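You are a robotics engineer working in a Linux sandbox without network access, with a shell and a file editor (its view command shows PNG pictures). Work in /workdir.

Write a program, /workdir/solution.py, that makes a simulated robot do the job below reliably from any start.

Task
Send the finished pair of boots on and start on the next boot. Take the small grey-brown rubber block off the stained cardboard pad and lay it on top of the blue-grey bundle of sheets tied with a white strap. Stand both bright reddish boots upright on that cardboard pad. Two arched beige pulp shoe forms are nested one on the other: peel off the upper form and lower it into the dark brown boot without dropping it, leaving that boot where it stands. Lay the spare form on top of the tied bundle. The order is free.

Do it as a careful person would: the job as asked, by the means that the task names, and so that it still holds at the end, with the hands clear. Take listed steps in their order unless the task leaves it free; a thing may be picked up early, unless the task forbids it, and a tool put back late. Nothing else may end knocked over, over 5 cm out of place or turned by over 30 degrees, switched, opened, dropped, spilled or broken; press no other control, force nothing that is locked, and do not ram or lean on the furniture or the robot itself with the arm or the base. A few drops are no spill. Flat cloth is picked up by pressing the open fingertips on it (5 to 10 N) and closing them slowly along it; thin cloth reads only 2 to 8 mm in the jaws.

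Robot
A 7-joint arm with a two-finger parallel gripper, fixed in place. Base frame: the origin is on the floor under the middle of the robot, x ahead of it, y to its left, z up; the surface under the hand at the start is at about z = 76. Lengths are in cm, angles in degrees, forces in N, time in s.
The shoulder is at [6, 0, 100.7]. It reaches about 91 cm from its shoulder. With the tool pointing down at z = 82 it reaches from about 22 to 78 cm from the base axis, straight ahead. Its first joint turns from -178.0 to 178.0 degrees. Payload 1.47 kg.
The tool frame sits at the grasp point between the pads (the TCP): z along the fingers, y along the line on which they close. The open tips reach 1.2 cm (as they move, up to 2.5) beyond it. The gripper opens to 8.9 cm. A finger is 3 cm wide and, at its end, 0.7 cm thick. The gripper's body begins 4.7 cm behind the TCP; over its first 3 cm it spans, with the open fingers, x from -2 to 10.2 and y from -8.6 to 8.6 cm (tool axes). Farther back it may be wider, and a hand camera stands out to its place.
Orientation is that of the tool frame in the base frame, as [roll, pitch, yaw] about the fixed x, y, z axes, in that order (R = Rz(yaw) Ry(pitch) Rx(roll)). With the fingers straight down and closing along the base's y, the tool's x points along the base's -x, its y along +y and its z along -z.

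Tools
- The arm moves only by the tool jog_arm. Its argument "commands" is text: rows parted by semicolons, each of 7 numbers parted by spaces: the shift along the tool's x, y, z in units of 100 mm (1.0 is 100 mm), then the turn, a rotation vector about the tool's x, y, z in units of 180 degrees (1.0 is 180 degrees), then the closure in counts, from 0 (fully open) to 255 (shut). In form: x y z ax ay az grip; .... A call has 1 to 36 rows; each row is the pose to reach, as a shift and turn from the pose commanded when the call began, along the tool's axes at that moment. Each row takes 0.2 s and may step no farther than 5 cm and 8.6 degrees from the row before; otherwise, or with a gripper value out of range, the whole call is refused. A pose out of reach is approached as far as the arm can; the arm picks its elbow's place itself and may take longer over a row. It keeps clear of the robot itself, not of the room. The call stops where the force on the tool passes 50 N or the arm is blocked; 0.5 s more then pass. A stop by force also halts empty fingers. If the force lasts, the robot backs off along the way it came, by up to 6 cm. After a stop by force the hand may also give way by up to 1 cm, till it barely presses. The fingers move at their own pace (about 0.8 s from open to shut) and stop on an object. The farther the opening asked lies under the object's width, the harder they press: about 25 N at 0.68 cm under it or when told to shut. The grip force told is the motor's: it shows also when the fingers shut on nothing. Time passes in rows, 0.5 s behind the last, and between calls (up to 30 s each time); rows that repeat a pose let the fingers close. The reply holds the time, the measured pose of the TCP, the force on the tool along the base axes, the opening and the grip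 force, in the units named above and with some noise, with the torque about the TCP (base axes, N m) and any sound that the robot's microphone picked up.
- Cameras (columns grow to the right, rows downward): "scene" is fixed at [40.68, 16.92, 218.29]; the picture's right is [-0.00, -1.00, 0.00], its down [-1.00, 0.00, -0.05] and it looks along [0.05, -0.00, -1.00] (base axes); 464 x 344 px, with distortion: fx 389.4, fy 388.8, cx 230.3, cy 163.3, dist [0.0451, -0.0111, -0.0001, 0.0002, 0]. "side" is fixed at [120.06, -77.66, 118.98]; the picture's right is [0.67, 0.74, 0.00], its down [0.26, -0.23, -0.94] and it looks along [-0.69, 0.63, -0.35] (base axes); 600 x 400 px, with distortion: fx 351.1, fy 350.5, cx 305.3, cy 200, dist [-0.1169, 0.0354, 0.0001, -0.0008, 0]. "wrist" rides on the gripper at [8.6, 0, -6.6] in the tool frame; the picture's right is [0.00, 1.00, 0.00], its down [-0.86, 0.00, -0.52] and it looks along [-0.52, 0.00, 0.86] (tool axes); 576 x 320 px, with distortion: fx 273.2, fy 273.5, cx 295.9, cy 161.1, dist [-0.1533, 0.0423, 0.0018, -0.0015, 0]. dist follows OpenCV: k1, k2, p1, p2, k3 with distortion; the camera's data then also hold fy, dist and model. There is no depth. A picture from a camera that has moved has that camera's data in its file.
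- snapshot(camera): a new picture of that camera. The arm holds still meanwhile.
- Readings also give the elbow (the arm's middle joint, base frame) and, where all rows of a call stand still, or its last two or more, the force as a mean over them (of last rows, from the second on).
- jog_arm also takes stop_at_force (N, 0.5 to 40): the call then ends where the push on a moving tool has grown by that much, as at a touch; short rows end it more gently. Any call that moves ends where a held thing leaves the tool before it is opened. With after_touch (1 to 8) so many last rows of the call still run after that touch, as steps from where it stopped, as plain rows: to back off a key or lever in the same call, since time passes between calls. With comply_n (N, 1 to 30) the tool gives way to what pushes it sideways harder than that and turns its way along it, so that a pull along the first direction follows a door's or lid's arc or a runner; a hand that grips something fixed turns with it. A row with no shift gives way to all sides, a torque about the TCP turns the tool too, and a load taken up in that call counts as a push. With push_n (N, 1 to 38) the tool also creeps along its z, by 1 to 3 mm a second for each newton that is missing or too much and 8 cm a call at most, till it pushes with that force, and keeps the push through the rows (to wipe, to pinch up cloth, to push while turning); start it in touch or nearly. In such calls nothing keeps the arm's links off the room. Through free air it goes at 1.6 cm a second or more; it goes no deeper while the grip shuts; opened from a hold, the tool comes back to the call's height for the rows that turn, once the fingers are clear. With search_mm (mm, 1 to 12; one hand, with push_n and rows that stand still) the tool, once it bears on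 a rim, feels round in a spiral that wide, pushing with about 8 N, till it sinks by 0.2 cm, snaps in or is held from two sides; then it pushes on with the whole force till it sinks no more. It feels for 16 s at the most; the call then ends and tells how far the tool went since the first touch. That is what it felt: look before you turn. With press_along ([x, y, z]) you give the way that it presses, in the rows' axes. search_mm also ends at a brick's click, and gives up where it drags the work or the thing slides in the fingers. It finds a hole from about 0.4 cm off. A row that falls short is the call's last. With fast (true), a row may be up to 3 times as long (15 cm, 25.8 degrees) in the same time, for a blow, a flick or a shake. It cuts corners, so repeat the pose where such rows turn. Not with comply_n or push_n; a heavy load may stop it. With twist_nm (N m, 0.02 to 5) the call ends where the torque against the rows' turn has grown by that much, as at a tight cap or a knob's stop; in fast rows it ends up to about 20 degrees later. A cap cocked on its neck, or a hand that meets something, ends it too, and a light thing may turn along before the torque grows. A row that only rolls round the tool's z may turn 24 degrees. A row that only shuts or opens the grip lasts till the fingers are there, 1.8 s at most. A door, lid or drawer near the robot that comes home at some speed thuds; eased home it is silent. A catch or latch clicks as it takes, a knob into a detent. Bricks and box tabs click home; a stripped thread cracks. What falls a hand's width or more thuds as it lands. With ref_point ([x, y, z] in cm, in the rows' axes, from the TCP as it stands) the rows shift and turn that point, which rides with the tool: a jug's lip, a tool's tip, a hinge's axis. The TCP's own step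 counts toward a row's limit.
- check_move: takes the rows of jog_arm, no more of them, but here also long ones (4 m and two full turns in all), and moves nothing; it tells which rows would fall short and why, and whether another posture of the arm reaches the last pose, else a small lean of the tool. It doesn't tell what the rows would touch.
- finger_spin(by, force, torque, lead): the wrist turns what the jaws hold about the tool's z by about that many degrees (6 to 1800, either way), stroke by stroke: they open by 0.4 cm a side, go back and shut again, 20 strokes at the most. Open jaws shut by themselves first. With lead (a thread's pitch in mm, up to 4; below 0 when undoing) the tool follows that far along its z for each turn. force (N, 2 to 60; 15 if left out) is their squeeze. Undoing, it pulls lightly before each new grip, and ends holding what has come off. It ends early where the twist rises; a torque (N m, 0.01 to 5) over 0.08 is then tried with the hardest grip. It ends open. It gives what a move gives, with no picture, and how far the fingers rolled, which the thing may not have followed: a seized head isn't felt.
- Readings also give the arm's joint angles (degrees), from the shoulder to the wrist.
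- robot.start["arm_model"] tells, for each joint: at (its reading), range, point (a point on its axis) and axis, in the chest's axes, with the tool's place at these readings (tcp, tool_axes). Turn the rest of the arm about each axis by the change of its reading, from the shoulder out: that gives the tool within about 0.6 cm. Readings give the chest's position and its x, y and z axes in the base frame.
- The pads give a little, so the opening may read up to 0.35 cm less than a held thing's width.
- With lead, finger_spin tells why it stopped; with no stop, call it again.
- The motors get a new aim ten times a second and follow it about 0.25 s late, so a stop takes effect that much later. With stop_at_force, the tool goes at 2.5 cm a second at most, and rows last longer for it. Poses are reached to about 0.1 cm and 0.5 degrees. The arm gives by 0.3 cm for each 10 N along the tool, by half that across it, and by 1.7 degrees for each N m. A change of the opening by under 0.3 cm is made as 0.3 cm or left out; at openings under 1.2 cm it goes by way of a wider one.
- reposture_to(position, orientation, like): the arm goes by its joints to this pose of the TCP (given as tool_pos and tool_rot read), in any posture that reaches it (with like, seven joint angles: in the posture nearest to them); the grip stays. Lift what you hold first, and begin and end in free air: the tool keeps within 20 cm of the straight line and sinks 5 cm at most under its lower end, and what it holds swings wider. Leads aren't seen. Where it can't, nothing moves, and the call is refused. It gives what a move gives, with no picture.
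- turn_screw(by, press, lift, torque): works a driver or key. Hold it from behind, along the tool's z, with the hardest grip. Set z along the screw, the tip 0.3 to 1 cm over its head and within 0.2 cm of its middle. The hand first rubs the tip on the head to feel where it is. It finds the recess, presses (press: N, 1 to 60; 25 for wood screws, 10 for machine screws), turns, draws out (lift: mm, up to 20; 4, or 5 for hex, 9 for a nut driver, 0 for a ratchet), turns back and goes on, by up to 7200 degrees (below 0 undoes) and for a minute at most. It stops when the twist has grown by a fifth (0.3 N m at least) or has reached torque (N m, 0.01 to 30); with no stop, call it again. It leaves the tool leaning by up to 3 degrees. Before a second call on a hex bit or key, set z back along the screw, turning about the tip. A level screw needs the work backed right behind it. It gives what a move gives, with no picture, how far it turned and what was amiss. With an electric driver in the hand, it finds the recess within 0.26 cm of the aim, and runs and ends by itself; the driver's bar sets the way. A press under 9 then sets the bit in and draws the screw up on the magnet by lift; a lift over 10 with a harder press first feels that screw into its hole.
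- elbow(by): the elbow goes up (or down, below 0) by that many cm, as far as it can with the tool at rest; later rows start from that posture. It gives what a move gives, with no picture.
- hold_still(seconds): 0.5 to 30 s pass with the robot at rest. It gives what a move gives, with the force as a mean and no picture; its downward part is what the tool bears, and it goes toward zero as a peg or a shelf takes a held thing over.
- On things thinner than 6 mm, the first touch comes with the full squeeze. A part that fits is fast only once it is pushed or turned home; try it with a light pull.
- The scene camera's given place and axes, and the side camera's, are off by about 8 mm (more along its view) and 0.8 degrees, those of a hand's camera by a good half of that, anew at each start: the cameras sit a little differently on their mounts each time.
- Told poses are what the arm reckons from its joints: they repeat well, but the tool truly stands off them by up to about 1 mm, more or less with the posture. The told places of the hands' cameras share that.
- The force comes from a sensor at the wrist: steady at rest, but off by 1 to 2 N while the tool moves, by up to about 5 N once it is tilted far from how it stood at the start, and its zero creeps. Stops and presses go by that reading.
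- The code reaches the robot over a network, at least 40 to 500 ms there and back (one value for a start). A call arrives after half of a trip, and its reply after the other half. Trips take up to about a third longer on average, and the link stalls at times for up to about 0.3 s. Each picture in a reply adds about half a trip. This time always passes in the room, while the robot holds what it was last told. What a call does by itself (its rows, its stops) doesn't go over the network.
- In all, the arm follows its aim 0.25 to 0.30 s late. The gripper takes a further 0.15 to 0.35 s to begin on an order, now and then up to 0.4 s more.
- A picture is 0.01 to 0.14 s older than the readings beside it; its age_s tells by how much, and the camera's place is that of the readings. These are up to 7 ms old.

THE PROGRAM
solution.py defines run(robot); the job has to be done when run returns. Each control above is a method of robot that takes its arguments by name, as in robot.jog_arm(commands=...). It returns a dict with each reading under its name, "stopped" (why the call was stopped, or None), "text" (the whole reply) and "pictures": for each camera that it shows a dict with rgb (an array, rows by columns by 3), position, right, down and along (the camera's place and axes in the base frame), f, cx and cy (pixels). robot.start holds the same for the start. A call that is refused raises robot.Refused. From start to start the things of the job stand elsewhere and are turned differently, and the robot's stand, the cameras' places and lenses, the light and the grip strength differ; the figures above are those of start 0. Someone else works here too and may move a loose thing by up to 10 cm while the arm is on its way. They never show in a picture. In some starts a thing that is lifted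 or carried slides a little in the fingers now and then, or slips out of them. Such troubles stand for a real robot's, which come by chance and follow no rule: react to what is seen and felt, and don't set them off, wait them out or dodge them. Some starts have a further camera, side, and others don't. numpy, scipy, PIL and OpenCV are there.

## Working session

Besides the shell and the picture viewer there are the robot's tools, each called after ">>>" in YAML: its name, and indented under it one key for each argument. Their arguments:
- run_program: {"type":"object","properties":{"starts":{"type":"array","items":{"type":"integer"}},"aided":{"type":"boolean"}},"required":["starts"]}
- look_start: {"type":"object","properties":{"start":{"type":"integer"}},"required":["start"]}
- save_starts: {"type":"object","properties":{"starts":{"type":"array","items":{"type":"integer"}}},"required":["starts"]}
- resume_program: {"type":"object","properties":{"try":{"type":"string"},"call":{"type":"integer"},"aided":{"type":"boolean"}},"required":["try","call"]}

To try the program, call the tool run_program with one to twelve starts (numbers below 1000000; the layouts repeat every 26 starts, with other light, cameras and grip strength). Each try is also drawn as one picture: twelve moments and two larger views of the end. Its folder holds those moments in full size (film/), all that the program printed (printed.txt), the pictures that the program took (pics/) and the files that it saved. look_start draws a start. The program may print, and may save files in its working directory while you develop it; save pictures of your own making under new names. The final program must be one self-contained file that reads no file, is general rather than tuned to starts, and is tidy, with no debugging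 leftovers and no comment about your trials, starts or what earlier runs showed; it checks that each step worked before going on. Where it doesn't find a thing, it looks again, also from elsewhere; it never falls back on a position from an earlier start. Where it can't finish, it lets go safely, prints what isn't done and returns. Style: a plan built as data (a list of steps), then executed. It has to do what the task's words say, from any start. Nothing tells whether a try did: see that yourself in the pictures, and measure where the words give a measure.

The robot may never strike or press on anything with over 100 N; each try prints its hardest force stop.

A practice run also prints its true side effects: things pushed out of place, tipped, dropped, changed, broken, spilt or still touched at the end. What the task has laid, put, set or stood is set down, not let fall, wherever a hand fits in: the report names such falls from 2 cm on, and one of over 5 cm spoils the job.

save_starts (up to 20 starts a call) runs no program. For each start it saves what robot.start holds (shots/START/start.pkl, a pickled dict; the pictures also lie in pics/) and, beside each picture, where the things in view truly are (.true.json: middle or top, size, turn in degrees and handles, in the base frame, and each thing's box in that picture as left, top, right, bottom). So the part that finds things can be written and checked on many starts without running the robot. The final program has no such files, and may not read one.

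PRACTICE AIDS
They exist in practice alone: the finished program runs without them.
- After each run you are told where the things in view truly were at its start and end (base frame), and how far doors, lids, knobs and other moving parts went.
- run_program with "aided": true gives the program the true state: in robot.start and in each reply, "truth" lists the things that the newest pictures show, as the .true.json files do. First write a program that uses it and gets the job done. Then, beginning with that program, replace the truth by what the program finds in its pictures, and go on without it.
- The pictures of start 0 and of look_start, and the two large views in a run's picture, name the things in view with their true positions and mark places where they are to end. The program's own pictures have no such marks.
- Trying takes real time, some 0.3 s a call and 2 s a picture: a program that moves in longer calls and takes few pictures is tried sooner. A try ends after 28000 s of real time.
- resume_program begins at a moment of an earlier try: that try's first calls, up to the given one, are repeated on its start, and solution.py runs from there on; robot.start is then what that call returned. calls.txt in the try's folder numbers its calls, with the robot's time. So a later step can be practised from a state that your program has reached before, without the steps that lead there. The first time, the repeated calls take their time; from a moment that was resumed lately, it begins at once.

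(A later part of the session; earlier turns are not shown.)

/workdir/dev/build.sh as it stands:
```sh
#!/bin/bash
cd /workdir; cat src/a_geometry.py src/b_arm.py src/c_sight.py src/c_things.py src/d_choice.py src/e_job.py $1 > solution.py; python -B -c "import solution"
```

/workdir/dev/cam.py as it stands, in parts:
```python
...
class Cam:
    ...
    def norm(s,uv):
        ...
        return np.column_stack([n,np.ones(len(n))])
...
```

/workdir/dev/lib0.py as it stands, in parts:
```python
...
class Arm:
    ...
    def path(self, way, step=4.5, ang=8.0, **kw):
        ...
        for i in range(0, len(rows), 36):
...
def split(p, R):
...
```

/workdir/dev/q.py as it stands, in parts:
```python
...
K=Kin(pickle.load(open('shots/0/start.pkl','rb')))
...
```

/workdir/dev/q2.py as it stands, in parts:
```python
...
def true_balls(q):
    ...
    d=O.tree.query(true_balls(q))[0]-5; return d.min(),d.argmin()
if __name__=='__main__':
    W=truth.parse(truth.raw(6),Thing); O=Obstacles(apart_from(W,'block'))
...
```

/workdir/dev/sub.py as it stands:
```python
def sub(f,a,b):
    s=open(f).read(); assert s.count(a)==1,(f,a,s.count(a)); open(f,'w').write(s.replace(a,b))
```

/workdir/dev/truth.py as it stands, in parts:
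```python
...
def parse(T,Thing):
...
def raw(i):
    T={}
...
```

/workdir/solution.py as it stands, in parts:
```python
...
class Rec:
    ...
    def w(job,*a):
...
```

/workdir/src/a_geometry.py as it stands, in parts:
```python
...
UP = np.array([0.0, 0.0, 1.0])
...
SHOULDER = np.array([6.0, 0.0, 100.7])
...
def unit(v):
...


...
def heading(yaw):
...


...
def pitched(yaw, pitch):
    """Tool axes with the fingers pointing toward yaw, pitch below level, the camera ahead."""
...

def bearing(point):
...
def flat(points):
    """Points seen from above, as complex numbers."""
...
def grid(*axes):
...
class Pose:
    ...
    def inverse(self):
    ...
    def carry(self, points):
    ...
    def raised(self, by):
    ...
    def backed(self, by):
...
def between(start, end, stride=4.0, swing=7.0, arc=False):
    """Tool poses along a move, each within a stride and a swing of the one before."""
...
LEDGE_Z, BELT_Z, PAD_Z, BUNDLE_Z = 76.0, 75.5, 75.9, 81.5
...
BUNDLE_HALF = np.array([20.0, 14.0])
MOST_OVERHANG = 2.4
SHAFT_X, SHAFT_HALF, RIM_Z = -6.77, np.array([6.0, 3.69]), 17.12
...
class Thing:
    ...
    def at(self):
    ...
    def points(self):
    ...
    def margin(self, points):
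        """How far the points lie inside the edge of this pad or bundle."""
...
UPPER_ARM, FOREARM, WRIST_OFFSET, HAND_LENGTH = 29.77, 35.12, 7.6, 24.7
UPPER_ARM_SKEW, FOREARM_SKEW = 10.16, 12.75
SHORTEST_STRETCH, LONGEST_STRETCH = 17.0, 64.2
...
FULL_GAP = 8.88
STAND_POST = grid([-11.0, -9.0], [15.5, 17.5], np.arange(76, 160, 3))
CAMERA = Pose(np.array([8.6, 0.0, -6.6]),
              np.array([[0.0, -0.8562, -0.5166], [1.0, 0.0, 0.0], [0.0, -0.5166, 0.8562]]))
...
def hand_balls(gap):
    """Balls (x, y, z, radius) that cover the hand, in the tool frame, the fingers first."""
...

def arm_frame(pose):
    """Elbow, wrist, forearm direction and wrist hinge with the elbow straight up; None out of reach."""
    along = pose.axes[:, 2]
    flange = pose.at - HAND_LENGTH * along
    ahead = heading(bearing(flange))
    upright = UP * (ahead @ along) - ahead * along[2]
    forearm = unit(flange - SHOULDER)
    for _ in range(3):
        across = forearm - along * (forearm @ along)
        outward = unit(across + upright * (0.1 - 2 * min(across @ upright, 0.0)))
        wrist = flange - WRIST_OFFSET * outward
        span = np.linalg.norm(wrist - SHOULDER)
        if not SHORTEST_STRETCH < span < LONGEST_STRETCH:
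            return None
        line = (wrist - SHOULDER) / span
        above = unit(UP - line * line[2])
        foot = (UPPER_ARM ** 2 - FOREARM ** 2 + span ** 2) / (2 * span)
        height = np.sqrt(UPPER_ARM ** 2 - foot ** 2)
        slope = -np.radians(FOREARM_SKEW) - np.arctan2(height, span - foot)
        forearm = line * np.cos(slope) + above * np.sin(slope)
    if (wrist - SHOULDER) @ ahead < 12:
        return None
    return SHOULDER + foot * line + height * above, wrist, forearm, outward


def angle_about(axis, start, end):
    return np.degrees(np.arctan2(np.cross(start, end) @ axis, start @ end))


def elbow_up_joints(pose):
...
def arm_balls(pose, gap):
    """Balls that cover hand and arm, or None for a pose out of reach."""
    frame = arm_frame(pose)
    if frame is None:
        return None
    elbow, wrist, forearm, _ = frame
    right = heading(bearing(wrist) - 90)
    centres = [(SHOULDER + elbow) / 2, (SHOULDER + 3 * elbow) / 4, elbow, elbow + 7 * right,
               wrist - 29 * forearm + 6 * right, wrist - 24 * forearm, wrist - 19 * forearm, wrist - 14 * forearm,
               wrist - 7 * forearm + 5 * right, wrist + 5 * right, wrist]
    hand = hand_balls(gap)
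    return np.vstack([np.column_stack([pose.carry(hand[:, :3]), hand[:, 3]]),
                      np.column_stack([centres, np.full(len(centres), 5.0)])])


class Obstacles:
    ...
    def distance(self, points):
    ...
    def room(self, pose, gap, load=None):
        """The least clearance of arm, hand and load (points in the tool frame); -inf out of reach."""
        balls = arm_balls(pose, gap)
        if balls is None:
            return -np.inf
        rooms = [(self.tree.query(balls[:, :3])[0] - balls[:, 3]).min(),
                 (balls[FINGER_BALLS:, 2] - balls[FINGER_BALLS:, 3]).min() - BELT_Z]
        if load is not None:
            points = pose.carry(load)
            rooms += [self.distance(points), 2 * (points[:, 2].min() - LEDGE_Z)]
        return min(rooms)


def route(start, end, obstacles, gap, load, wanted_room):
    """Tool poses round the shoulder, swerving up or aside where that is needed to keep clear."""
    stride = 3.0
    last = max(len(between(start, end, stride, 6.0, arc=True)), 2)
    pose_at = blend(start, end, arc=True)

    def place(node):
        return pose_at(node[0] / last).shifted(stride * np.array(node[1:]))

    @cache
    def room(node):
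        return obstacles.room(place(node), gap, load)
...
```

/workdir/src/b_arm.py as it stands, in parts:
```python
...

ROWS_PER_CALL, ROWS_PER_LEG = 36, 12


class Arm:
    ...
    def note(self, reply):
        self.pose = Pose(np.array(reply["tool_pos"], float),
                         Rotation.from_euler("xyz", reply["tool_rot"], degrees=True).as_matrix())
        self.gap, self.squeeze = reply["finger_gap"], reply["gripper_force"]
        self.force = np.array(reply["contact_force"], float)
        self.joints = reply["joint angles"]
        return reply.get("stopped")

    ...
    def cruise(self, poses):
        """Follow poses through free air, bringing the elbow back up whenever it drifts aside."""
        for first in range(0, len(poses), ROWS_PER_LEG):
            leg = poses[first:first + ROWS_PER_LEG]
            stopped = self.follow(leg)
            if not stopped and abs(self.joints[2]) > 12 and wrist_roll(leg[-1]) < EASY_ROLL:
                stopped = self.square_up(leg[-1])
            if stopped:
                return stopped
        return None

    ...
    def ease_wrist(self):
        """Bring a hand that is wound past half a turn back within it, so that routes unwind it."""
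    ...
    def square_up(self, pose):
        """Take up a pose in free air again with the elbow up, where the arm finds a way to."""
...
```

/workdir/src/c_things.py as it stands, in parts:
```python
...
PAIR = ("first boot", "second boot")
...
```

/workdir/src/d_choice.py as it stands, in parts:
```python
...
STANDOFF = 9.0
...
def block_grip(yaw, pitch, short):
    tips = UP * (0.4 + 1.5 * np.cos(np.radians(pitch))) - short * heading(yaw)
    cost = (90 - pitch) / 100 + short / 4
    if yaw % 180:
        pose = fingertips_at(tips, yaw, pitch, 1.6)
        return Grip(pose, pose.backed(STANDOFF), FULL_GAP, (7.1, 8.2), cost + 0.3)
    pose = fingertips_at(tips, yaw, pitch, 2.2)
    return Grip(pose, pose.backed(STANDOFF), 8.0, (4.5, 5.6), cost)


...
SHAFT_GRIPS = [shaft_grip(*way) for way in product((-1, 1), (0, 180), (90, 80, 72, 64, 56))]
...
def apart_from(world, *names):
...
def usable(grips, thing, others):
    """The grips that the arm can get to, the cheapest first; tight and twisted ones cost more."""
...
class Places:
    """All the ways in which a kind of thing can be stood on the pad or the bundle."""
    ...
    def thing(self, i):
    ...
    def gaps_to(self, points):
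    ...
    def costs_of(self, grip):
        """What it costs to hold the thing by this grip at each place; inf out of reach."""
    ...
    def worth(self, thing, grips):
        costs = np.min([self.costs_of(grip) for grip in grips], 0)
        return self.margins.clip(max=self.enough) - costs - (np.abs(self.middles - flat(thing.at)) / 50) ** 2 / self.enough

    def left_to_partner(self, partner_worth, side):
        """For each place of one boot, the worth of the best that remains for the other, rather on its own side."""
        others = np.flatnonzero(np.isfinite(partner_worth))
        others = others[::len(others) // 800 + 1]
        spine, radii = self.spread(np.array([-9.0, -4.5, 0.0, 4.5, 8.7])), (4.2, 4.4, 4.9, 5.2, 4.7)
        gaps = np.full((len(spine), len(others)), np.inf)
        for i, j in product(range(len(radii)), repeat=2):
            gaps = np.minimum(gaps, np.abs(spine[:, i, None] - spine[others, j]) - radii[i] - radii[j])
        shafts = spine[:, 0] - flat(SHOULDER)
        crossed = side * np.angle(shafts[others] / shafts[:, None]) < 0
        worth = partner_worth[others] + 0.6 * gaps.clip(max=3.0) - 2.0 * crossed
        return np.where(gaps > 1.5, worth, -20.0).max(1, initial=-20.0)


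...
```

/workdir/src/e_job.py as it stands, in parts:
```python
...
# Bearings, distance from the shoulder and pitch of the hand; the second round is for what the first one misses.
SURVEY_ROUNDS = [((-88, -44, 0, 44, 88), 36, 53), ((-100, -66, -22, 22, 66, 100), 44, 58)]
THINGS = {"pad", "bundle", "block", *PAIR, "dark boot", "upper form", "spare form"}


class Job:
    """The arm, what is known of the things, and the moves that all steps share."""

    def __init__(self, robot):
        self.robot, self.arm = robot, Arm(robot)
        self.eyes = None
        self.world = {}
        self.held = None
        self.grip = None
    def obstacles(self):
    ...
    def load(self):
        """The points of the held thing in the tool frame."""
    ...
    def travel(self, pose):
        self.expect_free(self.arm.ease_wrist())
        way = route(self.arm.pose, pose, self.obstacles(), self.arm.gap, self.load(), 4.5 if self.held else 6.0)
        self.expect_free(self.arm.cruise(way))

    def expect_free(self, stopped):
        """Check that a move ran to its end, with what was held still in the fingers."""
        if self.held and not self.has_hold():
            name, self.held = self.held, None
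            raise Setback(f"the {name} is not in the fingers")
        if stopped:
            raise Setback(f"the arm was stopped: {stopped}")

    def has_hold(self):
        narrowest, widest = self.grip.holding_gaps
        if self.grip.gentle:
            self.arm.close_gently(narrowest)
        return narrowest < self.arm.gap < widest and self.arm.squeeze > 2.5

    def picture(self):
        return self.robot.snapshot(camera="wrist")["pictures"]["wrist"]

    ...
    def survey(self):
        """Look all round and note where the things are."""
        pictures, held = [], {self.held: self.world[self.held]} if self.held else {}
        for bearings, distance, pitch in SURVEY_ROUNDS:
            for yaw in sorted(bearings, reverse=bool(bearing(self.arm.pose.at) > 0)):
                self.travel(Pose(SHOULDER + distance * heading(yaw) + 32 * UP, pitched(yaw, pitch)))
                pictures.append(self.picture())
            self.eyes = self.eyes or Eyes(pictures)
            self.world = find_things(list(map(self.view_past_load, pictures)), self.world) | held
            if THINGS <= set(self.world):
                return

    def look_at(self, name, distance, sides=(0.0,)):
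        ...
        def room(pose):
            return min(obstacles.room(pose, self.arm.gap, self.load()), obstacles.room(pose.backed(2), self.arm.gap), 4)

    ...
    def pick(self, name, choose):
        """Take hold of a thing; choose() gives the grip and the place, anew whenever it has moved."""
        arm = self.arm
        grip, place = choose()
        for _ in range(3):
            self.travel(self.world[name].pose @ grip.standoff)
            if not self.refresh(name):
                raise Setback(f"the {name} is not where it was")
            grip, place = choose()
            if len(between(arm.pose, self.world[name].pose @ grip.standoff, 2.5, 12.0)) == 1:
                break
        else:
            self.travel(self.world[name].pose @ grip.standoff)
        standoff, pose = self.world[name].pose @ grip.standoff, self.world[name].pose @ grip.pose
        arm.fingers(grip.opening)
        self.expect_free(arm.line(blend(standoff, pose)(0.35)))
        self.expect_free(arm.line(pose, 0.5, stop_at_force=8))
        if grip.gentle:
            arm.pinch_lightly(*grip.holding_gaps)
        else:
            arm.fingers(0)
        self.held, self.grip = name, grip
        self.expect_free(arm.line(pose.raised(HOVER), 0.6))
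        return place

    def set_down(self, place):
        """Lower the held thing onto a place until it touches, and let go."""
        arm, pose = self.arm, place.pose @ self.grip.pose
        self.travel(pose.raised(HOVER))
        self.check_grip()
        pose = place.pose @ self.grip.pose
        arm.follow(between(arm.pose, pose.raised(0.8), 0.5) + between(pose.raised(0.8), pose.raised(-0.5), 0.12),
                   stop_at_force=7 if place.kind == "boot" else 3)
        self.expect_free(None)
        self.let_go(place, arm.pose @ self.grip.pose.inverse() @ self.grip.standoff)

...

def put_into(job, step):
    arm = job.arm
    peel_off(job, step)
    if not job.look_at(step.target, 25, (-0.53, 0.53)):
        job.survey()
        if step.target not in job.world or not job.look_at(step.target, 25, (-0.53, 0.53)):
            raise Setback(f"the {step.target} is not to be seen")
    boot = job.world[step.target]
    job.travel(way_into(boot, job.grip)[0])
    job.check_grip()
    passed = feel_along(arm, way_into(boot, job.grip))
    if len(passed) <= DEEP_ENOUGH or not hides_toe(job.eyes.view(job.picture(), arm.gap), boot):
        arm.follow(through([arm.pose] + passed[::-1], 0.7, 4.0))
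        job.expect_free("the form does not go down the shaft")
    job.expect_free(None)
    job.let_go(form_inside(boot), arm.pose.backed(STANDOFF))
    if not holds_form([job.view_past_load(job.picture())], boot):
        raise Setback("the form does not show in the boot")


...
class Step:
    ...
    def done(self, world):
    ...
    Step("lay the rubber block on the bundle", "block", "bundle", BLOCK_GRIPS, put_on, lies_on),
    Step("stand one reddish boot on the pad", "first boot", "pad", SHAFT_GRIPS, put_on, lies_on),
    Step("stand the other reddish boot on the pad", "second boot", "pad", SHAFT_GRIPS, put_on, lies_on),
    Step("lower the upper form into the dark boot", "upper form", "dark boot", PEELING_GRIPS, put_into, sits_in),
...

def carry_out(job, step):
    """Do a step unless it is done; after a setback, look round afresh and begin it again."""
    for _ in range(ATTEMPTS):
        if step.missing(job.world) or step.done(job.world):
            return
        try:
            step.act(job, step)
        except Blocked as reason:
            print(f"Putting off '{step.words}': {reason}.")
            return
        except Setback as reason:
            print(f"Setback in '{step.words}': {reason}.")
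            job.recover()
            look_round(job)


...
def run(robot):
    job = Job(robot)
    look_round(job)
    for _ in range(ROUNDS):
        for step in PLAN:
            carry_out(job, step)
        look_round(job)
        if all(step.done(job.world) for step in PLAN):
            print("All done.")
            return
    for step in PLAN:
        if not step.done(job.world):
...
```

```bash
cd /workdir; cp -r src /tmp/src_v1; python - <<'E'
import sys; sys.path[:0]=['dev']
from sub import sub
f='src/a_geometry.py'
s=open(f).read()
a=s.index('def arm_frame(pose):'); b=s.index('def angle_about(')
s=s[:a]+'''def arm_frame(pose):
    """Elbow, wrist, forearm direction and the wrist's offset with the elbow straight up; None out of reach.

    The offset is tried all round the hand's axis: it fits where the wrist's hinge is square to the forearm.
    """
    along, ahead = pose.axes[:, 2], heading(bearing(pose.at))
    upright = unit(UP * (ahead @ along) - ahead * along[2])
    aside, rolls = np.cross(along, upright), np.radians(np.arange(-135, 136, 6))[:, None]
    outward, hinge = np.cos(rolls) * upright + np.sin(rolls) * aside, np.cos(rolls) * aside - np.sin(rolls) * upright
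    wrist = pose.at - HAND_LENGTH * along - WRIST_OFFSET * outward
    span = np.linalg.norm(wrist - SHOULDER, axis=1, keepdims=True)
    line = (wrist - SHOULDER) / span
    above = unit(UP - line * line[:, 2:])
    foot = (UPPER_ARM ** 2 - FOREARM ** 2 + span ** 2) / (2 * span)
    height = np.sqrt(np.maximum(UPPER_ARM ** 2 - foot ** 2, 0))
    slope = -np.radians(FOREARM_SKEW) - np.arctan2(height, span - foot)
    forearm = line * np.cos(slope) + above * np.sin(slope)

    skew, bent_back = (forearm * hinge).sum(1), (forearm * outward).sum(1) < 0
    strain = np.where(skew[:-1] * skew[1:] <= 0, (np.abs(rolls[:, 0]) + bent_back)[1:], np.inf)
    i = strain.argmin()
    frames = np.stack([SHOULDER + foot * line + height * above, wrist, forearm, outward], 1)
    frame = (skew[i] * frames[i + 1] - skew[i + 1] * frames[i]) / (skew[i] - skew[i + 1])
    reach = frame[1] - SHOULDER
    in_reach = SHORTEST_STRETCH < np.linalg.norm(reach) < LONGEST_STRETCH and reach @ ahead > 12
    return tuple(frame) if in_reach and np.isfinite(strain[i]) else None


'''+s[b:]
open(f,'w').write(s)
sub(f,'''STAND_POST = grid([-11.0, -9.0], [15.5, 17.5], np.arange(76, 160, 3))
''','''# The post behind the robot, widened round the shoulder because the elbow strays to the sides.
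STAND_POST = np.array([SHOULDER + 22 * heading(yaw) + z * UP for yaw in range(110, 160, 8) for z in range(-24, 60, 3)])
''')
f='src/b_arm.py'
sub(f,'''ROWS_PER_CALL, ROWS_PER_LEG = 36, 12
''','''ROWS_PER_CALL, ROWS_PER_LEG = 36, 12
FELL_SHORT = "it fell short of its aim"
''')
sub(f,'''            if stopped:
                return stopped
        return None

    def cruise''','''            if stopped:
                return stopped
        return None if self.is_near(poses[-1], 1.5, 5.0) else FELL_SHORT

    def is_near(self, pose, distance, angle):
        return len(between(self.pose, pose, distance, angle)) == 1

    def cruise''')
f='src/d_choice.py'
sub(f,'pose.backed(STANDOFF), FULL_GAP, (7.1','pose.backed(3).raised(7), FULL_GAP, (7.1')
sub(f,'pose.backed(STANDOFF), 8.0','pose.backed(3).raised(7), 8.0')
f='src/e_job.py'
sub(f,'if len(between(arm.pose, self.world[name].pose @ grip.standoff, 2.5, 12.0)) == 1:','if arm.is_near(self.world[name].pose @ grip.standoff, 2.5, 12.0):')
E
dev/build.sh
cat > dev/fake.py <<'E'
"""Offline arm simulation: min-norm IK, true clearances. usage: fake.py seed moved layouts..."""
import sys,time,io,contextlib,collections; sys.path[:0]=['dev','.']
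from q2 import *
import solution as S
LIM=K.lim.copy(); LIM[3,0]=22
def ik(q,pose,it=8,lam=1.0):
    q=q.copy()
    for _ in range(it):
        pp,RR,P,W=K.fk(q); e=np.r_[pose.at-pp,30*Rotation.from_matrix(pose.axes@RR.T).as_rotvec()]
        if np.linalg.norm(e)<.05: break
        J=np.vstack([np.cross(W,pp-P).T,30*W.T])
        for k in range(2):
            d=np.degrees(J.T@np.linalg.solve(J@J.T+lam*np.eye(6),e)); d*=min(1,8/np.abs(d).max())
            hit=((q+d<LIM[:,0])|(q+d>LIM[:,1]))
            if not hit.any(): break
            J[:,hit]=0
        q=np.clip(q+d,LIM[:,0],LIM[:,1])
    return q,np.linalg.norm(e)
POST=grid([-11.0,-9.0],[15.5,17.5],np.arange(76,160,3)); PT=cKDTree(POST)
class Fake:
    class Refused(Exception): pass
    def __init__(s,i,rng,moved):
        s.rng=rng; s.W=truth.parse(truth.raw(i),Thing); s.W['upper form']=replace(s.W['spare form'],z=76.4); s.W['spare form']=replace(s.W['spare form'],z=76.)
        W=s.W; s.note=''
        if moved: s.move(moved)
        if abs(bearing(W['first boot'].at)-bearing(W['pad'].at))>abs(bearing(W['second boot'].at)-bearing(W['pad'].at)): W['first boot'],W['second boot']=W['second boot'],W['first boot']
        s.q=np.array(pickle.load(open(f'shots/{rng.integers(26)}/start.pkl','rb'))['joint angles']); s.gap=8.88; s.sq=0; s.n=0
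        s.worst={}; s.trace=[]; s.start=s.reply()
    def move(s,which):
        W=s.W; ly=W['spare form'].yaw-10; f0=W['spare form']
        for _ in range(300):
            n=s.rng.choice(['block','first boot','second boot','dark boot','spare form']) if which=='any' else which
            d=s.rng.uniform(4,10)*heading(s.rng.uniform(0,360)); t=replace(W[n],x=W[n].x+d[0],y=W[n].y+d[1],yaw=W[n].yaw+s.rng.uniform(-25,25))
            if n=='block':
                if W['pad'].margin(t.points)<0 or np.hypot(t.x-6,t.y)>87: continue
            elif abs(d@heading(ly))>4 or Obstacles([u for k,u in W.items() if k!=n and not(u.kind==t.kind=='form')]).distance(t.points)<1.5: continue
            W[n]=t
            if n=='spare form': W['upper form']=replace(t,z=76.4)
            s.note=n; return
    def pose(s,q=None): return Pose(*K.fk(s.q if q is None else q)[:2])
    def reply(s,stopped=None):
        p=s.pose(); s.n+=1
        if hasattr(s,'job'): s.trace.append((s.n,s.tag(),p.at.round(1),s.q.round().astype(int)))
        return {'tool_pos':p.at,'tool_rot':Rotation.from_matrix(p.axes).as_euler('xyz',degrees=True),'finger_gap':s.gap,'gripper_force':s.sq,'contact_force':[0,0,0],'joint angles':s.q.tolist(),'stopped':stopped}
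    def tag(s):
        fr=sys._getframe(2); st=[]
        while fr and fr.f_code.co_name!='run':
            if 'solution' in fr.f_code.co_filename and fr.f_code.co_name not in('jog','follow','cruise','carry_out','put_on','put_into','<genexpr>'): st.append(fr.f_code.co_name)
            if fr.f_code.co_name=='carry_out': st.append(fr.f_locals['step'].thing[:5])
            fr=fr.f_back
        return '<'.join(st)
    def rec(s,k,v):
        if v<s.worst.get(k,(99,))[0]: s.worst[k]=(round(float(v),1),s.n+1,s.tag())
    def check(s,q):
        j=s.job; p=s.pose(q); tag=s.tag()
        key=(j.held,tuple(s.W.values()))
        if getattr(s,'key',None)!=key: s.key=key; s.tree=cKDTree(np.vstack([t.points for k,t in s.W.items() if k not in('pad',j.held)]))
        B=true_balls(q); s.rec('arm',min(s.tree.query(B)[0].min(),B[:,2].min()-76)-5); s.rec('post',PT.query(B)[0].min()-5)
        if 'travel' in tag:
            H=hand_balls(s.gap); s.rec('hand',(s.tree.query(p.carry(H[:,:3]))[0]-H[:,3]).min())
            if j.held: L=p.carry(j.load()); s.rec('load',min(s.tree.query(L)[0].min(),L[:,2].min()-76))
    def jog_arm(s,commands,**kw):
        p0=s.pose()
        for row in commands.split(';'):
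            r=np.array(row.split(),float); q,e=ik(s.q,p0@Pose(r[:3]*10,Rotation.from_rotvec(r[3:6]*np.pi).as_matrix()),20)
            s.q=q; s.check(q)
            if e>1: s.rec('short',-e); break
        want=8.88*(1-r[6]/255); p=s.pose(); tip=p.backed(-2).at; w=0
        for k,t in s.W.items():
            l=t.pose.inverse().carry(tip)
            if t.kind=='block' and np.linalg.norm(l)<3.5: w=7.4 if abs(p.axes[:,1]@heading(t.yaw))>.7 else 5
            if t.kind=='boot' and np.linalg.norm(l-[-6.8,0,13])<6 and l[2]<16: w=.5
            if t.kind=='form' and abs(l[0])<8 and abs(l[1])<1.5 and l[2]<8: w=5.4
        if s.job.held: w=s.w
        s.w=w; s.gap=max(want,w); s.sq=10*(want<w)
        return s.reply('force' if 'stop_at_force' in kw and s.tag().startswith('set_down') else None)
    def reposture_to(s,position,orientation,like):
        goal=Pose(np.array(position),Rotation.from_euler('xyz',orientation,degrees=True).as_matrix())
        q,e=ik(np.clip(like,LIM[:,0],LIM[:,1]),goal,40)
        if e>.2: raise s.Refused()
        p0=s.pose(); ts=np.linspace(0,1,9)[1:]; ps=[s.pose(s.q+t*(q-s.q)) for t in ts]
        if min(p.at[2] for p in ps)<min(p0.at[2],goal.at[2])-5: s.rec('refused',0); raise s.Refused()
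        for t,p in zip(ts,ps): s.check(s.q+t*(q-s.q)); s.rec('wander',-np.linalg.norm(p.at-p0.at-t*(goal.at-p0.at)))
        s.q=q; return s.reply()
    def snapshot(s,camera): return {'pictures':{'wrist':None}}
    def seen(s,t,sd): n=s.rng.normal(size=3)*sd; return replace(t,x=t.x+n[0],y=t.y+n[1],yaw=t.yaw+4*n[2])
J0=S.Job
def simulate(i,seed,moved):
    F=Fake(i,np.random.default_rng([seed,i]),moved)
    class J(J0):
        def __init__(s,r): super().__init__(r); F.job=s; s.eyes=type('E',(),{'view':lambda *a:None})()
        def view_past_load(s,p): return None
        def refresh(s,name,pictures=None):
            if pictures is not None and len(pictures)<1+(name=='dark boot'): F.rec('views',len(pictures))
            s.world[name]=F.seen(F.W[name],.12); return True
        def check_grip(s): pass
        def let_go(s,place,*a): F.W[s.held]=place; super().let_go(place,*a)
    S.Job=J; S.find_things=lambda v,k:{n:F.seen(t,.35) for n,t in F.W.items()}; S.holds_form=S.hides_toe=lambda *a:True
    out=io.StringIO()
    with contextlib.redirect_stdout(out): S.run(F)
    return F,out.getvalue()
if __name__=='__main__':
    seed=int(sys.argv[1]); moved=sys.argv[2].strip('-'); v='v' in sys.argv
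    for i in [int(a) for a in sys.argv[3:] if a!='v'] or range(26):
        t0=time.time(); F,out=simulate(i,seed,moved)
        if v:
            for t in F.trace: print(*t)
        lim=dict(arm=2,post=0.5,hand=1.5,load=.5,wander=-3.5,short=0,refused=1,views=2)
        print(i,F.note,'n%d %.0fs'%(F.n,time.time()-t0),*['%s %s'%(k,' '.join(map(str,w)))+' |' for k,w in F.worst.items() if w[0]<lim[k]],' '.join(dict.fromkeys(out.replace('All done.','').strip().split('\n')))[:400],flush=True)
E
export OMP_NUM_THREADS=1 OPENBLAS_NUM_THREADS=1; python dev/fake.py 0 - $(seq 0 12) > /tmp/a 2>&1 & python dev/fake.py 0 - $(seq 13 25) > /tmp/b 2>&1; wait; cat /tmp/a /tmp/b
```

```text
0  n124 7s post -2.6 74 travel<look_at<upper | 
1  n134 8s post -1.1 81 square_up<travel<look_at<upper | wander -4.5 81 square_up<travel<look_at<upper | 
2  n136 9s post -1.7 64 square_up<travel<pick<peel_off<upper | 
3  n132 8s post -0.2 4 square_up<travel<survey<look_round | wander -3.6 23 square_up<travel<pick<block | 
4  n126 7s post -1.2 76 travel<look_at<upper | 
5  n134 8s post -0.3 84 square_up<travel<look_at<upper | 
6  n140 10s arm -0.2 23 travel<set_down<block | post -0.1 140 square_up<travel<survey<look_round | 
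7  n130 9s post -0.1 130 square_up<travel<survey<look_round | 
8  n127 8s post -4.0 80 square_up<travel<look_at<upper | 
9  n122 8s post -0.1 9 square_up<travel<survey<look_round | 
10  n142 10s arm -1.3 26 travel<set_down<block | post -0.6 68 travel<pick<peel_off<upper | wander -5.2 34 square_up<travel<look_at<first | 
11  n133 8s post -0.1 133 square_up<travel<survey<look_round | 
12  n128 11s post -0.1 128 square_up<travel<survey<look_round | wander -5.0 30 square_up<travel<look_at<first | refused 0.0 23 square_up<travel<set_down<block | 
13  n131 8s post -1.6 82 travel<look_at<upper | wander -3.6 83 square_up<travel<look_at<upper | 
14  n144 9s post -3.1 72 square_up<travel<pick<peel_off<upper | wander -28.7 47 square_up<travel<set_down<first | 
15  n128 7s post -0.1 128 square_up<travel<survey<look_round | 
16  n128 7s post -2.2 80 travel<look_at<upper | 
17  n137 7s post -0.1 137 square_up<travel<survey<look_round | 
18  n128 8s post 0.3 3 travel<survey<look_round | 
19  n126 8s post -4.1 77 travel<look_at<upper | 
20  n132 10s post -0.1 132 square_up<travel<survey<look_round | 
21  n151 12s post -4.4 71 travel<look_at<upper | Putting off 'stand the other reddish boot on the pad': there is no place for the second boot on the pad. Not done: stand the other reddish boot on the pad.
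22  n131 8s post -0.2 5 square_up<travel<survey<look_round | 
23  n132 9s post -4.3 81 travel<look_at<upper | 
24  n137 8s post -0.1 137 square_up<travel<survey<look_round | 
25  n133 9s post -0.1 133 square_up<travel<survey<look_round | 
```

```bash
cd /workdir; export OMP_NUM_THREADS=1 OPENBLAS_NUM_THREADS=1; python dev/fake.py 0 - 8 v | awk '$1>=72 && $1<=86' | tr -s ' '; python dev/fake.py 0 - 14 v | awk '$1>=42 && $1<=52'| tr -s ' '; python dev/fake.py 0 - 10 v | awk '$1>=19 && $1<=35'| tr -s ' '; python dev/fake.py 0 - 6 v | awk '$1>=15 && $1<=30'| tr -s ' '
```

```text
72 line<pick<peel_off<upper [ -2.6 -43.2 88.1] [-111 -1 0 137 40 45 -106]
73 fingers<close_gently<has_hold<expect_free<pick<peel_off<upper [ -2.6 -43.2 88.1] [-111 -1 0 137 40 45 -106]
74 line<peel_off<upper [ -2.6 -43.1 96. ] [-112 -9 -1 132 34 56 -97]
75 travel<look_at<peel_off<upper [-12.8 -57.7 98.3] [-115 23 -3 88 31 69 -96]
76 travel<look_at<upper [ 18. -38.1 106.4] [-93 -21 15 122 10 73 -46]
77 square_up<travel<look_at<upper [ 18. -38.1 106.5] [-75 -20 0 122 5 72 -41]
78 travel<look_at<upper [ 22.7 -26.5 109.8] [-71 -30 10 123 4 89 -27]
79 travel<look_at<upper [ 33.3 -1.5 109.4] [-50 -66 28 140 25 84 3]
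80 square_up<travel<look_at<upper [ 33.3 -1.5 109.4] [ 7 -53 0 141 -12 78 43]
81 travel<upper [ 32.2 -17. 114.5] [ 4 -24 -28 106 -8 106 14]
82 square_up<travel<upper [ 32.2 -17. 114.5] [-33 -20 0 106 0 105 2]
83 feel_along<upper [ 32.2 -17. 114.5] [-33 -20 0 106 0 105 2]
84 feel_along<upper [ 33.2 -17.8 112.7] [-34 10 -1 82 2 133 2]
85 line<feel_along<upper [ 33.5 -18. 108.7] [-34 9 -1 89 1 127 2]
86 line<feel_along<upper [ 34.2 -18.5 103.7] [-34 11 -1 95 1 119 2]
42 line<pick<first [ 16.6 -26.7 91.9] [ 2 -7 -68 128 -5 89 -175]
43 fingers<pick<first [ 16.6 -26.7 91.9] [ 2 -7 -68 128 -5 89 -175]
44 line<pick<first [ 16.6 -26.8 94.9] [ 1 -12 -65 125 -7 94 -172]
45 line<ease_wrist<travel<set_down<first [ 16.6 -26.8 94.9] [ -1 -12 -66 125 -5 94 -168]
46 travel<set_down<first [ 25.4 -50.5 100.9] [ 65 -41 -125 72 -1 96 -112]
47 square_up<travel<set_down<first [ 25.3 -50.5 100.9] [ -81 31 0 71 26 101 -130]
48 travel<set_down<first [ 42.7 -66.7 94.8] [-66 51 -6 53 38 62 -73]
49 set_down<first [ 42.7 -66.7 91.3] [-66 52 -5 57 39 58 -76]
50 fingers<let_go<set_down<first [ 42.7 -66.7 91.3] [-66 52 -5 57 39 58 -76]
51 line<let_go<set_down<first [ 42.7 -66.7 100.3] [-66 52 -6 44 37 70 -68]
52 fingers<let_go<set_down<first [ 42.7 -66.7 100.3] [-66 52 -6 44 37 70 -68]
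19 travel<pick<block [ 39.9 -74. 87.2] [-71 61 -3 57 69 44 -94]
20 fingers<pick<block [ 39.9 -74. 87.2] [-71 61 -3 57 69 44 -94]
21 line<pick<block [ 41.3 -74.2 84.1] [-70 65 -2 53 70 41 -95]
22 line<pick<block [ 42.7 -74.9 78.4] [-70 77 -2 41 69 41 -93]
23 fingers<pick<block [ 42.7 -74.9 78.4] [-70 77 -2 41 69 41 -93]
24 line<pick<block [ 42.7 -74.9 81.4] [-69 73 -2 44 69 41 -92]
25 travel<set_down<block [ 72.2 -47.4 83.3] [-41 59 7 66 76 18 -96]
26 travel<set_down<block [ 84.8 -13.2 88.1] [-13 51 11 75 75 1 -86]
27 travel<set_down<block [79.6 24.6 89.7] [ 32 48 -7 81 74 -9 -61]
28 travel<set_down<block [77.1 30.5 87.1] [ 33 51 0 79 74 -15 -63]
29 set_down<block [77.1 30.5 83.5] [ 24 56 14 79 62 -23 -60]
30 fingers<let_go<set_down<block [77.1 30.5 83.5] [ 24 56 14 79 62 -23 -60]
31 line<let_go<set_down<block [74.7 29.8 92.3] [ 45 42 -16 88 81 -8 -61]
32 fingers<let_go<set_down<block [74.7 29.8 92.3] [ 45 42 -16 88 81 -8 -61]
33 travel<look_at<first [76.2 -9.9 99.3] [ 40 36 -55 99 59 20 -33]
34 square_up<travel<look_at<first [76.1 -9.9 99.3] [ -9 23 0 104 -18 10 21]
35 travel<look_at<first [ 57.6 -42.5 106.2] [-37 14 -3 98 -1 34 3]
15 travel<pick<block [74.6 46.8 87.6] [ 32 58 3 62 33 19 -45]
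16 fingers<pick<block [74.6 46.8 87.6] [ 32 58 3 62 33 19 -45]
17 line<pick<block [75.3 47.2 84.3] [ 26 64 14 60 36 13 -58]
18 line<pick<block [76.1 48.4 78.5] [ 29 76 13 47 34 14 -57]
19 fingers<pick<block [76.1 48.4 78.5] [ 29 76 13 47 34 14 -57]
20 line<pick<block [76.1 48.4 81.5] [ 29 72 12 50 34 15 -56]
21 travel<set_down<block [48. 67.3 86.9] [ 36 55 29 74 32 20 -73]
22 square_up<travel<set_down<block [48. 67.3 86.9] [ 54 52 0 70 65 31 -88]
23 travel<set_down<block [13.4 71.1 89.1] [ 69 37 11 91 64 33 -100]
24 travel<set_down<block [-3.2 63.9 87.1] [ 73 29 20 108 71 30 -112]
25 square_up<travel<set_down<block [-3.1 63.9 87.1] [ 90 28 0 107 79 38 -115]
26 set_down<block [-3.2 63.9 83.6] [ 90 32 1 106 83 37 -120]
27 fingers<let_go<set_down<block [-3.2 63.9 83.6] [ 90 32 1 106 83 37 -120]
28 line<let_go<set_down<block [-1.4 62.5 92.5] [ 90 20 -2 110 73 41 -109]
29 fingers<let_go<set_down<block [-1.4 62.5 92.5] [ 90 20 -2 110 73 41 -109]
30 travel<look_at<first [ 32.2 62. 102.2] [ 88 18 -26 100 41 34 -51]
```

```bash
cd /workdir; export OMP_NUM_THREADS=1 OPENBLAS_NUM_THREADS=1; cat > dev/q5.py <<'E'
import sys; sys.path[:0]=['dev','.']
from fake import *
F,out=simulate(21,0,''); W=F.W
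for k,t in W.items(): print(k,np.round([t.x,t.y,t.yaw],1))
name='second boot'; thing=W[name]; grips=usable(SHAFT_GRIPS,thing,apart_from(W,name)); print([(round(np.degrees(np.arcsin(-g.pose.axes[2,2]))),round(g.pose.axes[0,0]),round(g.cost,1)) for g in grips])
P=Places('boot',W['pad']); gaps=P.gaps_to(W['first boot'].points); w=P.worth(thing,grips); ok=np.flatnonzero((gaps>1)&np.isfinite(w)); print(len(w),np.isfinite(w).sum(),len(ok))
O=Obstacles(apart_from(W,name))
for i in ok[np.argsort(-w[ok])][:12]:
    t=P.thing(i); print(np.round([t.x,t.y,t.yaw,P.margins[i],gaps[i]],1),[[round(O.room(t.pose@p,3.),1) for p in (g.pose,g.pose.raised(3),g.standoff)] for g in grips if np.isfinite(P.costs_of(g)[i])])
E
python dev/q5.py | sed 's/np.float64//g'
```

```text
pad [  37.2  -74.5 -169. ]
block [ 82.8  29.5 316.9]
spare form [ 70.4  19.2 181.9]
upper form [ 33.  -17.7 -35.2]
bundle [74.7 23.5 49. ]
first boot [ 27.2 -70.2 -12.3]
dark boot [ 34.6 -18.9 -35. ]
second boot [ 15.6 -38.7 -68. ]
[(90, 1, (0.0)), (90, 1, (0.0)), (80, 1, (0.0)), (80, 1, (1.0)), (90, -1, (2.0)), (90, -1, (2.0)), (80, -1, (2.0)), (80, -1, (2.0)), (72, -1, (2.1)), (72, -1, (2.1)), (64, -1, (2.3)), (64, -1, (2.3)), (56, -1, (2.5)), (56, -1, (2.5))]
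8884 490 0
```

```bash
cd /workdir; python - <<'E'
import sys; sys.path[:0]=['dev']
from sub import sub
f='src/a_geometry.py'
sub(f,'MOST_OVERHANG = 2.4','MOST_OVERHANG = 4.0')
sub(f,'range(110, 160, 8)','range(94, 175, 8)')
sub(f,'SHOULDER + 22 * heading','SHOULDER + 21.5 * heading')
sub(f,'[self.distance(points), 2 * (points[:, 2].min() - LEDGE_Z)]','[1.5 * self.distance(points), 3 * (points[:, 2].min() - LEDGE_Z)]')
sub(f,'''"""The least clearance of arm, hand and load (points in the tool frame); -inf out of reach."""''','''"""The least clearance of arm, hand and load (points in the tool frame); -inf out of reach.

        The load needs less, as it keeps to its way better than the elbow does and is best carried low.
        """''')
sub(f,'def route(start, end, obstacles, gap, load, wanted_room):','def route(start, end, obstacles, gap, load):')
sub(f,'    stride = 3.0\n','    stride, wanted_room = 3.0, 7.0\n')
f='src/b_arm.py'
sub(f,'36, 12','36, 8')
sub(f,'abs(self.joints[2]) > 12','abs(self.joints[2]) > 8')
f='src/d_choice.py'
sub(f,'return np.where(gaps > 1.5, worth, -20.0).max(1, initial=-20.0)','return np.sort(np.where(gaps > 1.5, worth, -20.0))[:, -4:].sum(1) / 4')
sub(f,'the worth of the best that remains for the other, rather on its own side','the worth of the few best left for the other, rather on its own side')
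f='src/e_job.py'
sub(f,'''        self.expect_free(self.arm.ease_wrist())
        way = route(self.arm.pose, pose, self.obstacles(), self.arm.gap, self.load(), 4.5 if self.held else 6.0)
        self.expect_free(self.arm.cruise(way))
''','''        """Go to a pose through free air; where the arm runs into its limits, square it up and go on."""
        arm = self.arm
        for _ in range(3):
            stopped = arm.ease_wrist() or arm.cruise(route(arm.pose, pose, self.obstacles(), arm.gap, self.load()))
            if stopped != FELL_SHORT:
                break
            above = arm.pose.raised(5)
            self.expect_free(arm.square_up(above if arm_frame(above) else lookout(bearing(above.at), 44, 70)))
        self.expect_free(stopped)
''')
sub(f,'self.travel(Pose(SHOULDER + distance * heading(yaw) + 32 * UP, pitched(yaw, pitch)))','self.travel(lookout(yaw, distance, pitch))')
sub(f,'''class Job:''','''def lookout(yaw, distance, pitch):
    return Pose(SHOULDER + distance * heading(yaw) + 36 * UP, pitched(yaw, pitch))


class Job:''')
sub(f,'44, 88), 36, 53)','44, 88), 38, 55)')
sub(f,'self.arm.gap), 4)','self.arm.gap), 5)')
sub('dev/fake.py',"print(i,F.note,","print(i,F.note,'m%.1f'%min(F.W['pad'].margin(F.W[n].points) for n in PAIR),")
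E
dev/build.sh; cat > dev/fk.sh <<'E'
#!/bin/bash
cd /workdir; export OMP_NUM_THREADS=1 OPENBLAS_NUM_THREADS=1
python dev/fake.py $1 $2 $(seq 0 12) > /tmp/a 2>&1 & python dev/fake.py $1 $2 $(seq 13 25) > /tmp/b 2>&1; wait; cat /tmp/a /tmp/b | sed 's/travel<//g'
E
chmod +x dev/fk.sh; dev/fk.sh 0 -
```

```text
0  m1.0 n149 22s Setback in looking round: there is no clear way for the arm.
1  m0.9 n160 24s short -1.4 159 line<recover<look_round | Setback in looking round: there is no clear way for the arm.
2  m0.9 n170 25s short -1.3 169 line<recover<look_round | Setback in looking round: there is no clear way for the arm.
3  m1.3 n158 19s short -1.5 157 line<recover<look_round | Setback in looking round: there is no clear way for the arm.
4  m1.4 n158 21s Setback in looking round: there is no clear way for the arm.
5  m1.0 n152 22s Setback in looking round: there is no clear way for the arm.
6  m0.7 n367 130s Setback in 'lay the rubber block on the bundle': there is no clear way for the arm. Setback in looking round: there is no clear way for the arm. Setback in 'lay the spare form on the bundle': there is no clear way for the arm. Putting off 'lay the rubber block on the bundle': the hand cannot get at the block. Not done: lay the rubber block on the bundle.
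7  m-0.0 n144 23s Setback in looking round: there is no clear way for the arm.
8  m0.9 n146 22s Setback in looking round: there is no clear way for the arm.
9  m-0.1 n151 13s 
10  m0.8 n204 36s arm 1.5 40 set_down<block | post 0.4 126 pick<peel_off<upper | short -1.4 203 line<recover<look_round | Setback in 'stand one reddish boot on the pad': there is no clear way for the arm. Setback in looking round: there is no clear way for the arm.
11  m-1.0 n159 19s Setback in looking round: there is no clear way for the arm.
12  m0.9 n276 102s Setback in 'lay the rubber block on the bundle': there is no clear way for the arm. Setback in looking round: there is no clear way for the arm. Setback in 'lay the spare form on the bundle': there is no clear way for the arm. Putting off 'lay the rubber block on the bundle': the hand cannot get at the block. Not done: lay the rubber block on the bundle.
13  m-1.0 n153 27s Setback in looking round: there is no clear way for the arm.
14  m-1.2 n177 24s wander -16.6 66 square_up<set_down<first | Setback in looking round: there is no clear way for the arm.
15  m0.9 n147 24s short -1.3 146 line<recover<look_round | Setback in looking round: there is no clear way for the arm.
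16  m1.0 n149 21s wander -4.8 3 square_up<survey<look_round | short -1.6 148 line<recover<look_round | Setback in looking round: there is no clear way for the arm.
17  m1.6 n162 22s Setback in looking round: there is no clear way for the arm.
18  m1.2 n152 20s Setback in looking round: there is no clear way for the arm.
19  m1.1 n151 28s Setback in looking round: there is no clear way for the arm.
20  m0.0 n237 99s Setback in 'lay the rubber block on the bundle': there is no clear way for the arm. Setback in looking round: there is no clear way for the arm. Setback in 'lay the spare form on the bundle': there is no clear way for the arm. Putting off 'lay the rubber block on the bundle': the hand cannot get at the block. Not done: lay the rubber block on the bundle.
21  m-3.3 n174 25s short -1.3 170 line<recover<look_round | Setback in looking round: there is no clear way for the arm.
22  m1.1 n157 21s Setback in looking round: there is no clear way for the arm.
23  m0.8 n153 23s Setback in looking round: there is no clear way for the arm.
24  m0.8 n156 20s Setback in looking round: there is no clear way for the arm.
25  m-3.2 n163 31s wander -18.1 63 square_up<set_down<first | Setback in looking round: there is no clear way for the arm.
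```

```bash
cd /workdir; python - <<'E'
import sys; sys.path[:0]=['dev']
from sub import sub
f='src/a_geometry.py'
s=open(f).read(); a=s.index('# The post behind'); b=s.index('CAMERA = ')
s=s[:a]+'STAND_POST = grid([-11.0, -9.0], [15.5, 17.5], np.arange(76, 160, 3))\n'+s[b:]; open(f,'w').write(s)
sub(f,'''    """Balls that cover hand and arm, or None for a pose out of reach."""''','''    """Balls that cover hand and arm, or None out of reach. An elbow that is drawn back strays to the sides."""''')
sub(f,'''    centres = [(SHOULDER + elbow) / 2, (SHOULDER + 3 * elbow) / 4, elbow, elbow + 7 * right,
''','''    stray = max((SHOULDER - elbow) @ heading(bearing(wrist)) - 8, 0) * right
    centres = [(SHOULDER + elbow) / 2, (SHOULDER + 3 * elbow) / 4, elbow, elbow + 7 * right, elbow + stray, elbow - stray,
''')
f='src/d_choice.py'
sub(f,'''        return self.margins.clip(max=self.enough) - costs - (np.abs(self.middles - flat(thing.at)) / 50) ** 2 / self.enough
''','''        costs += (np.abs(self.middles - flat(thing.at)) / 50) ** 2 / self.enough
        return self.margins.clip(max=self.enough) - self.margins.clip(max=0) ** 2 / 2 - costs
''')
E
dev/build.sh; dev/fk.sh 0 -
```

```text
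0  m1.5 n159 7s 
1  m1.3 n167 7s 
2  m0.9 n180 7s post -0.4 80 pick<peel_off<upper | 
3  m1.3 n165 7s 
4  m0.8 n165 6s 
5  m1.0 n159 6s 
6  m0.7 n158 11s arm 1.1 26 line<pick<block | post -0.6 32 set_down<block | wander -16.4 39 square_up<look_at<first | 
7  m0.1 n160 7s 
8  m1.3 n159 7s 
9  m-0.1 n148 7s 
10  m0.8 n190 14s arm 1.2 38 set_down<block | post 0.3 96 pick<peel_off<upper | 
11  m-0.1 n167 6s 
12  m1.4 n151 6s 
13  m-0.7 n166 8s 
14  m-0.2 n147 8s wander -17.3 64 square_up<set_down<first | Putting off 'lower the upper form into the dark boot': the arm cannot bring the upper form into the dark boot. Putting off 'lay the spare form on the bundle': the upper form still sits on it. Not done: lower the upper form into the dark boot. Not done: lay the spare form on the bundle.
15  m1.5 n160 6s 
16  m1.0 n154 7s wander -4.8 3 square_up<survey<look_round | 
17  m-0.0 n169 9s 
18  m1.2 n160 6s 
19  m1.1 n157 7s 
20  m0.0 n159 7s 
21  m-1.4 n171 11s post -2.3 72 pick<secon | 
22  m1.1 n164 7s 
23  m0.8 n164 8s post 0.0 80 pick<peel_off<upper | 
24  m0.8 n167 6s 
25  m-2.2 n164 7s wander -20.0 59 square_up<set_down<first | views 1.0 107 look_at<upper | 
```

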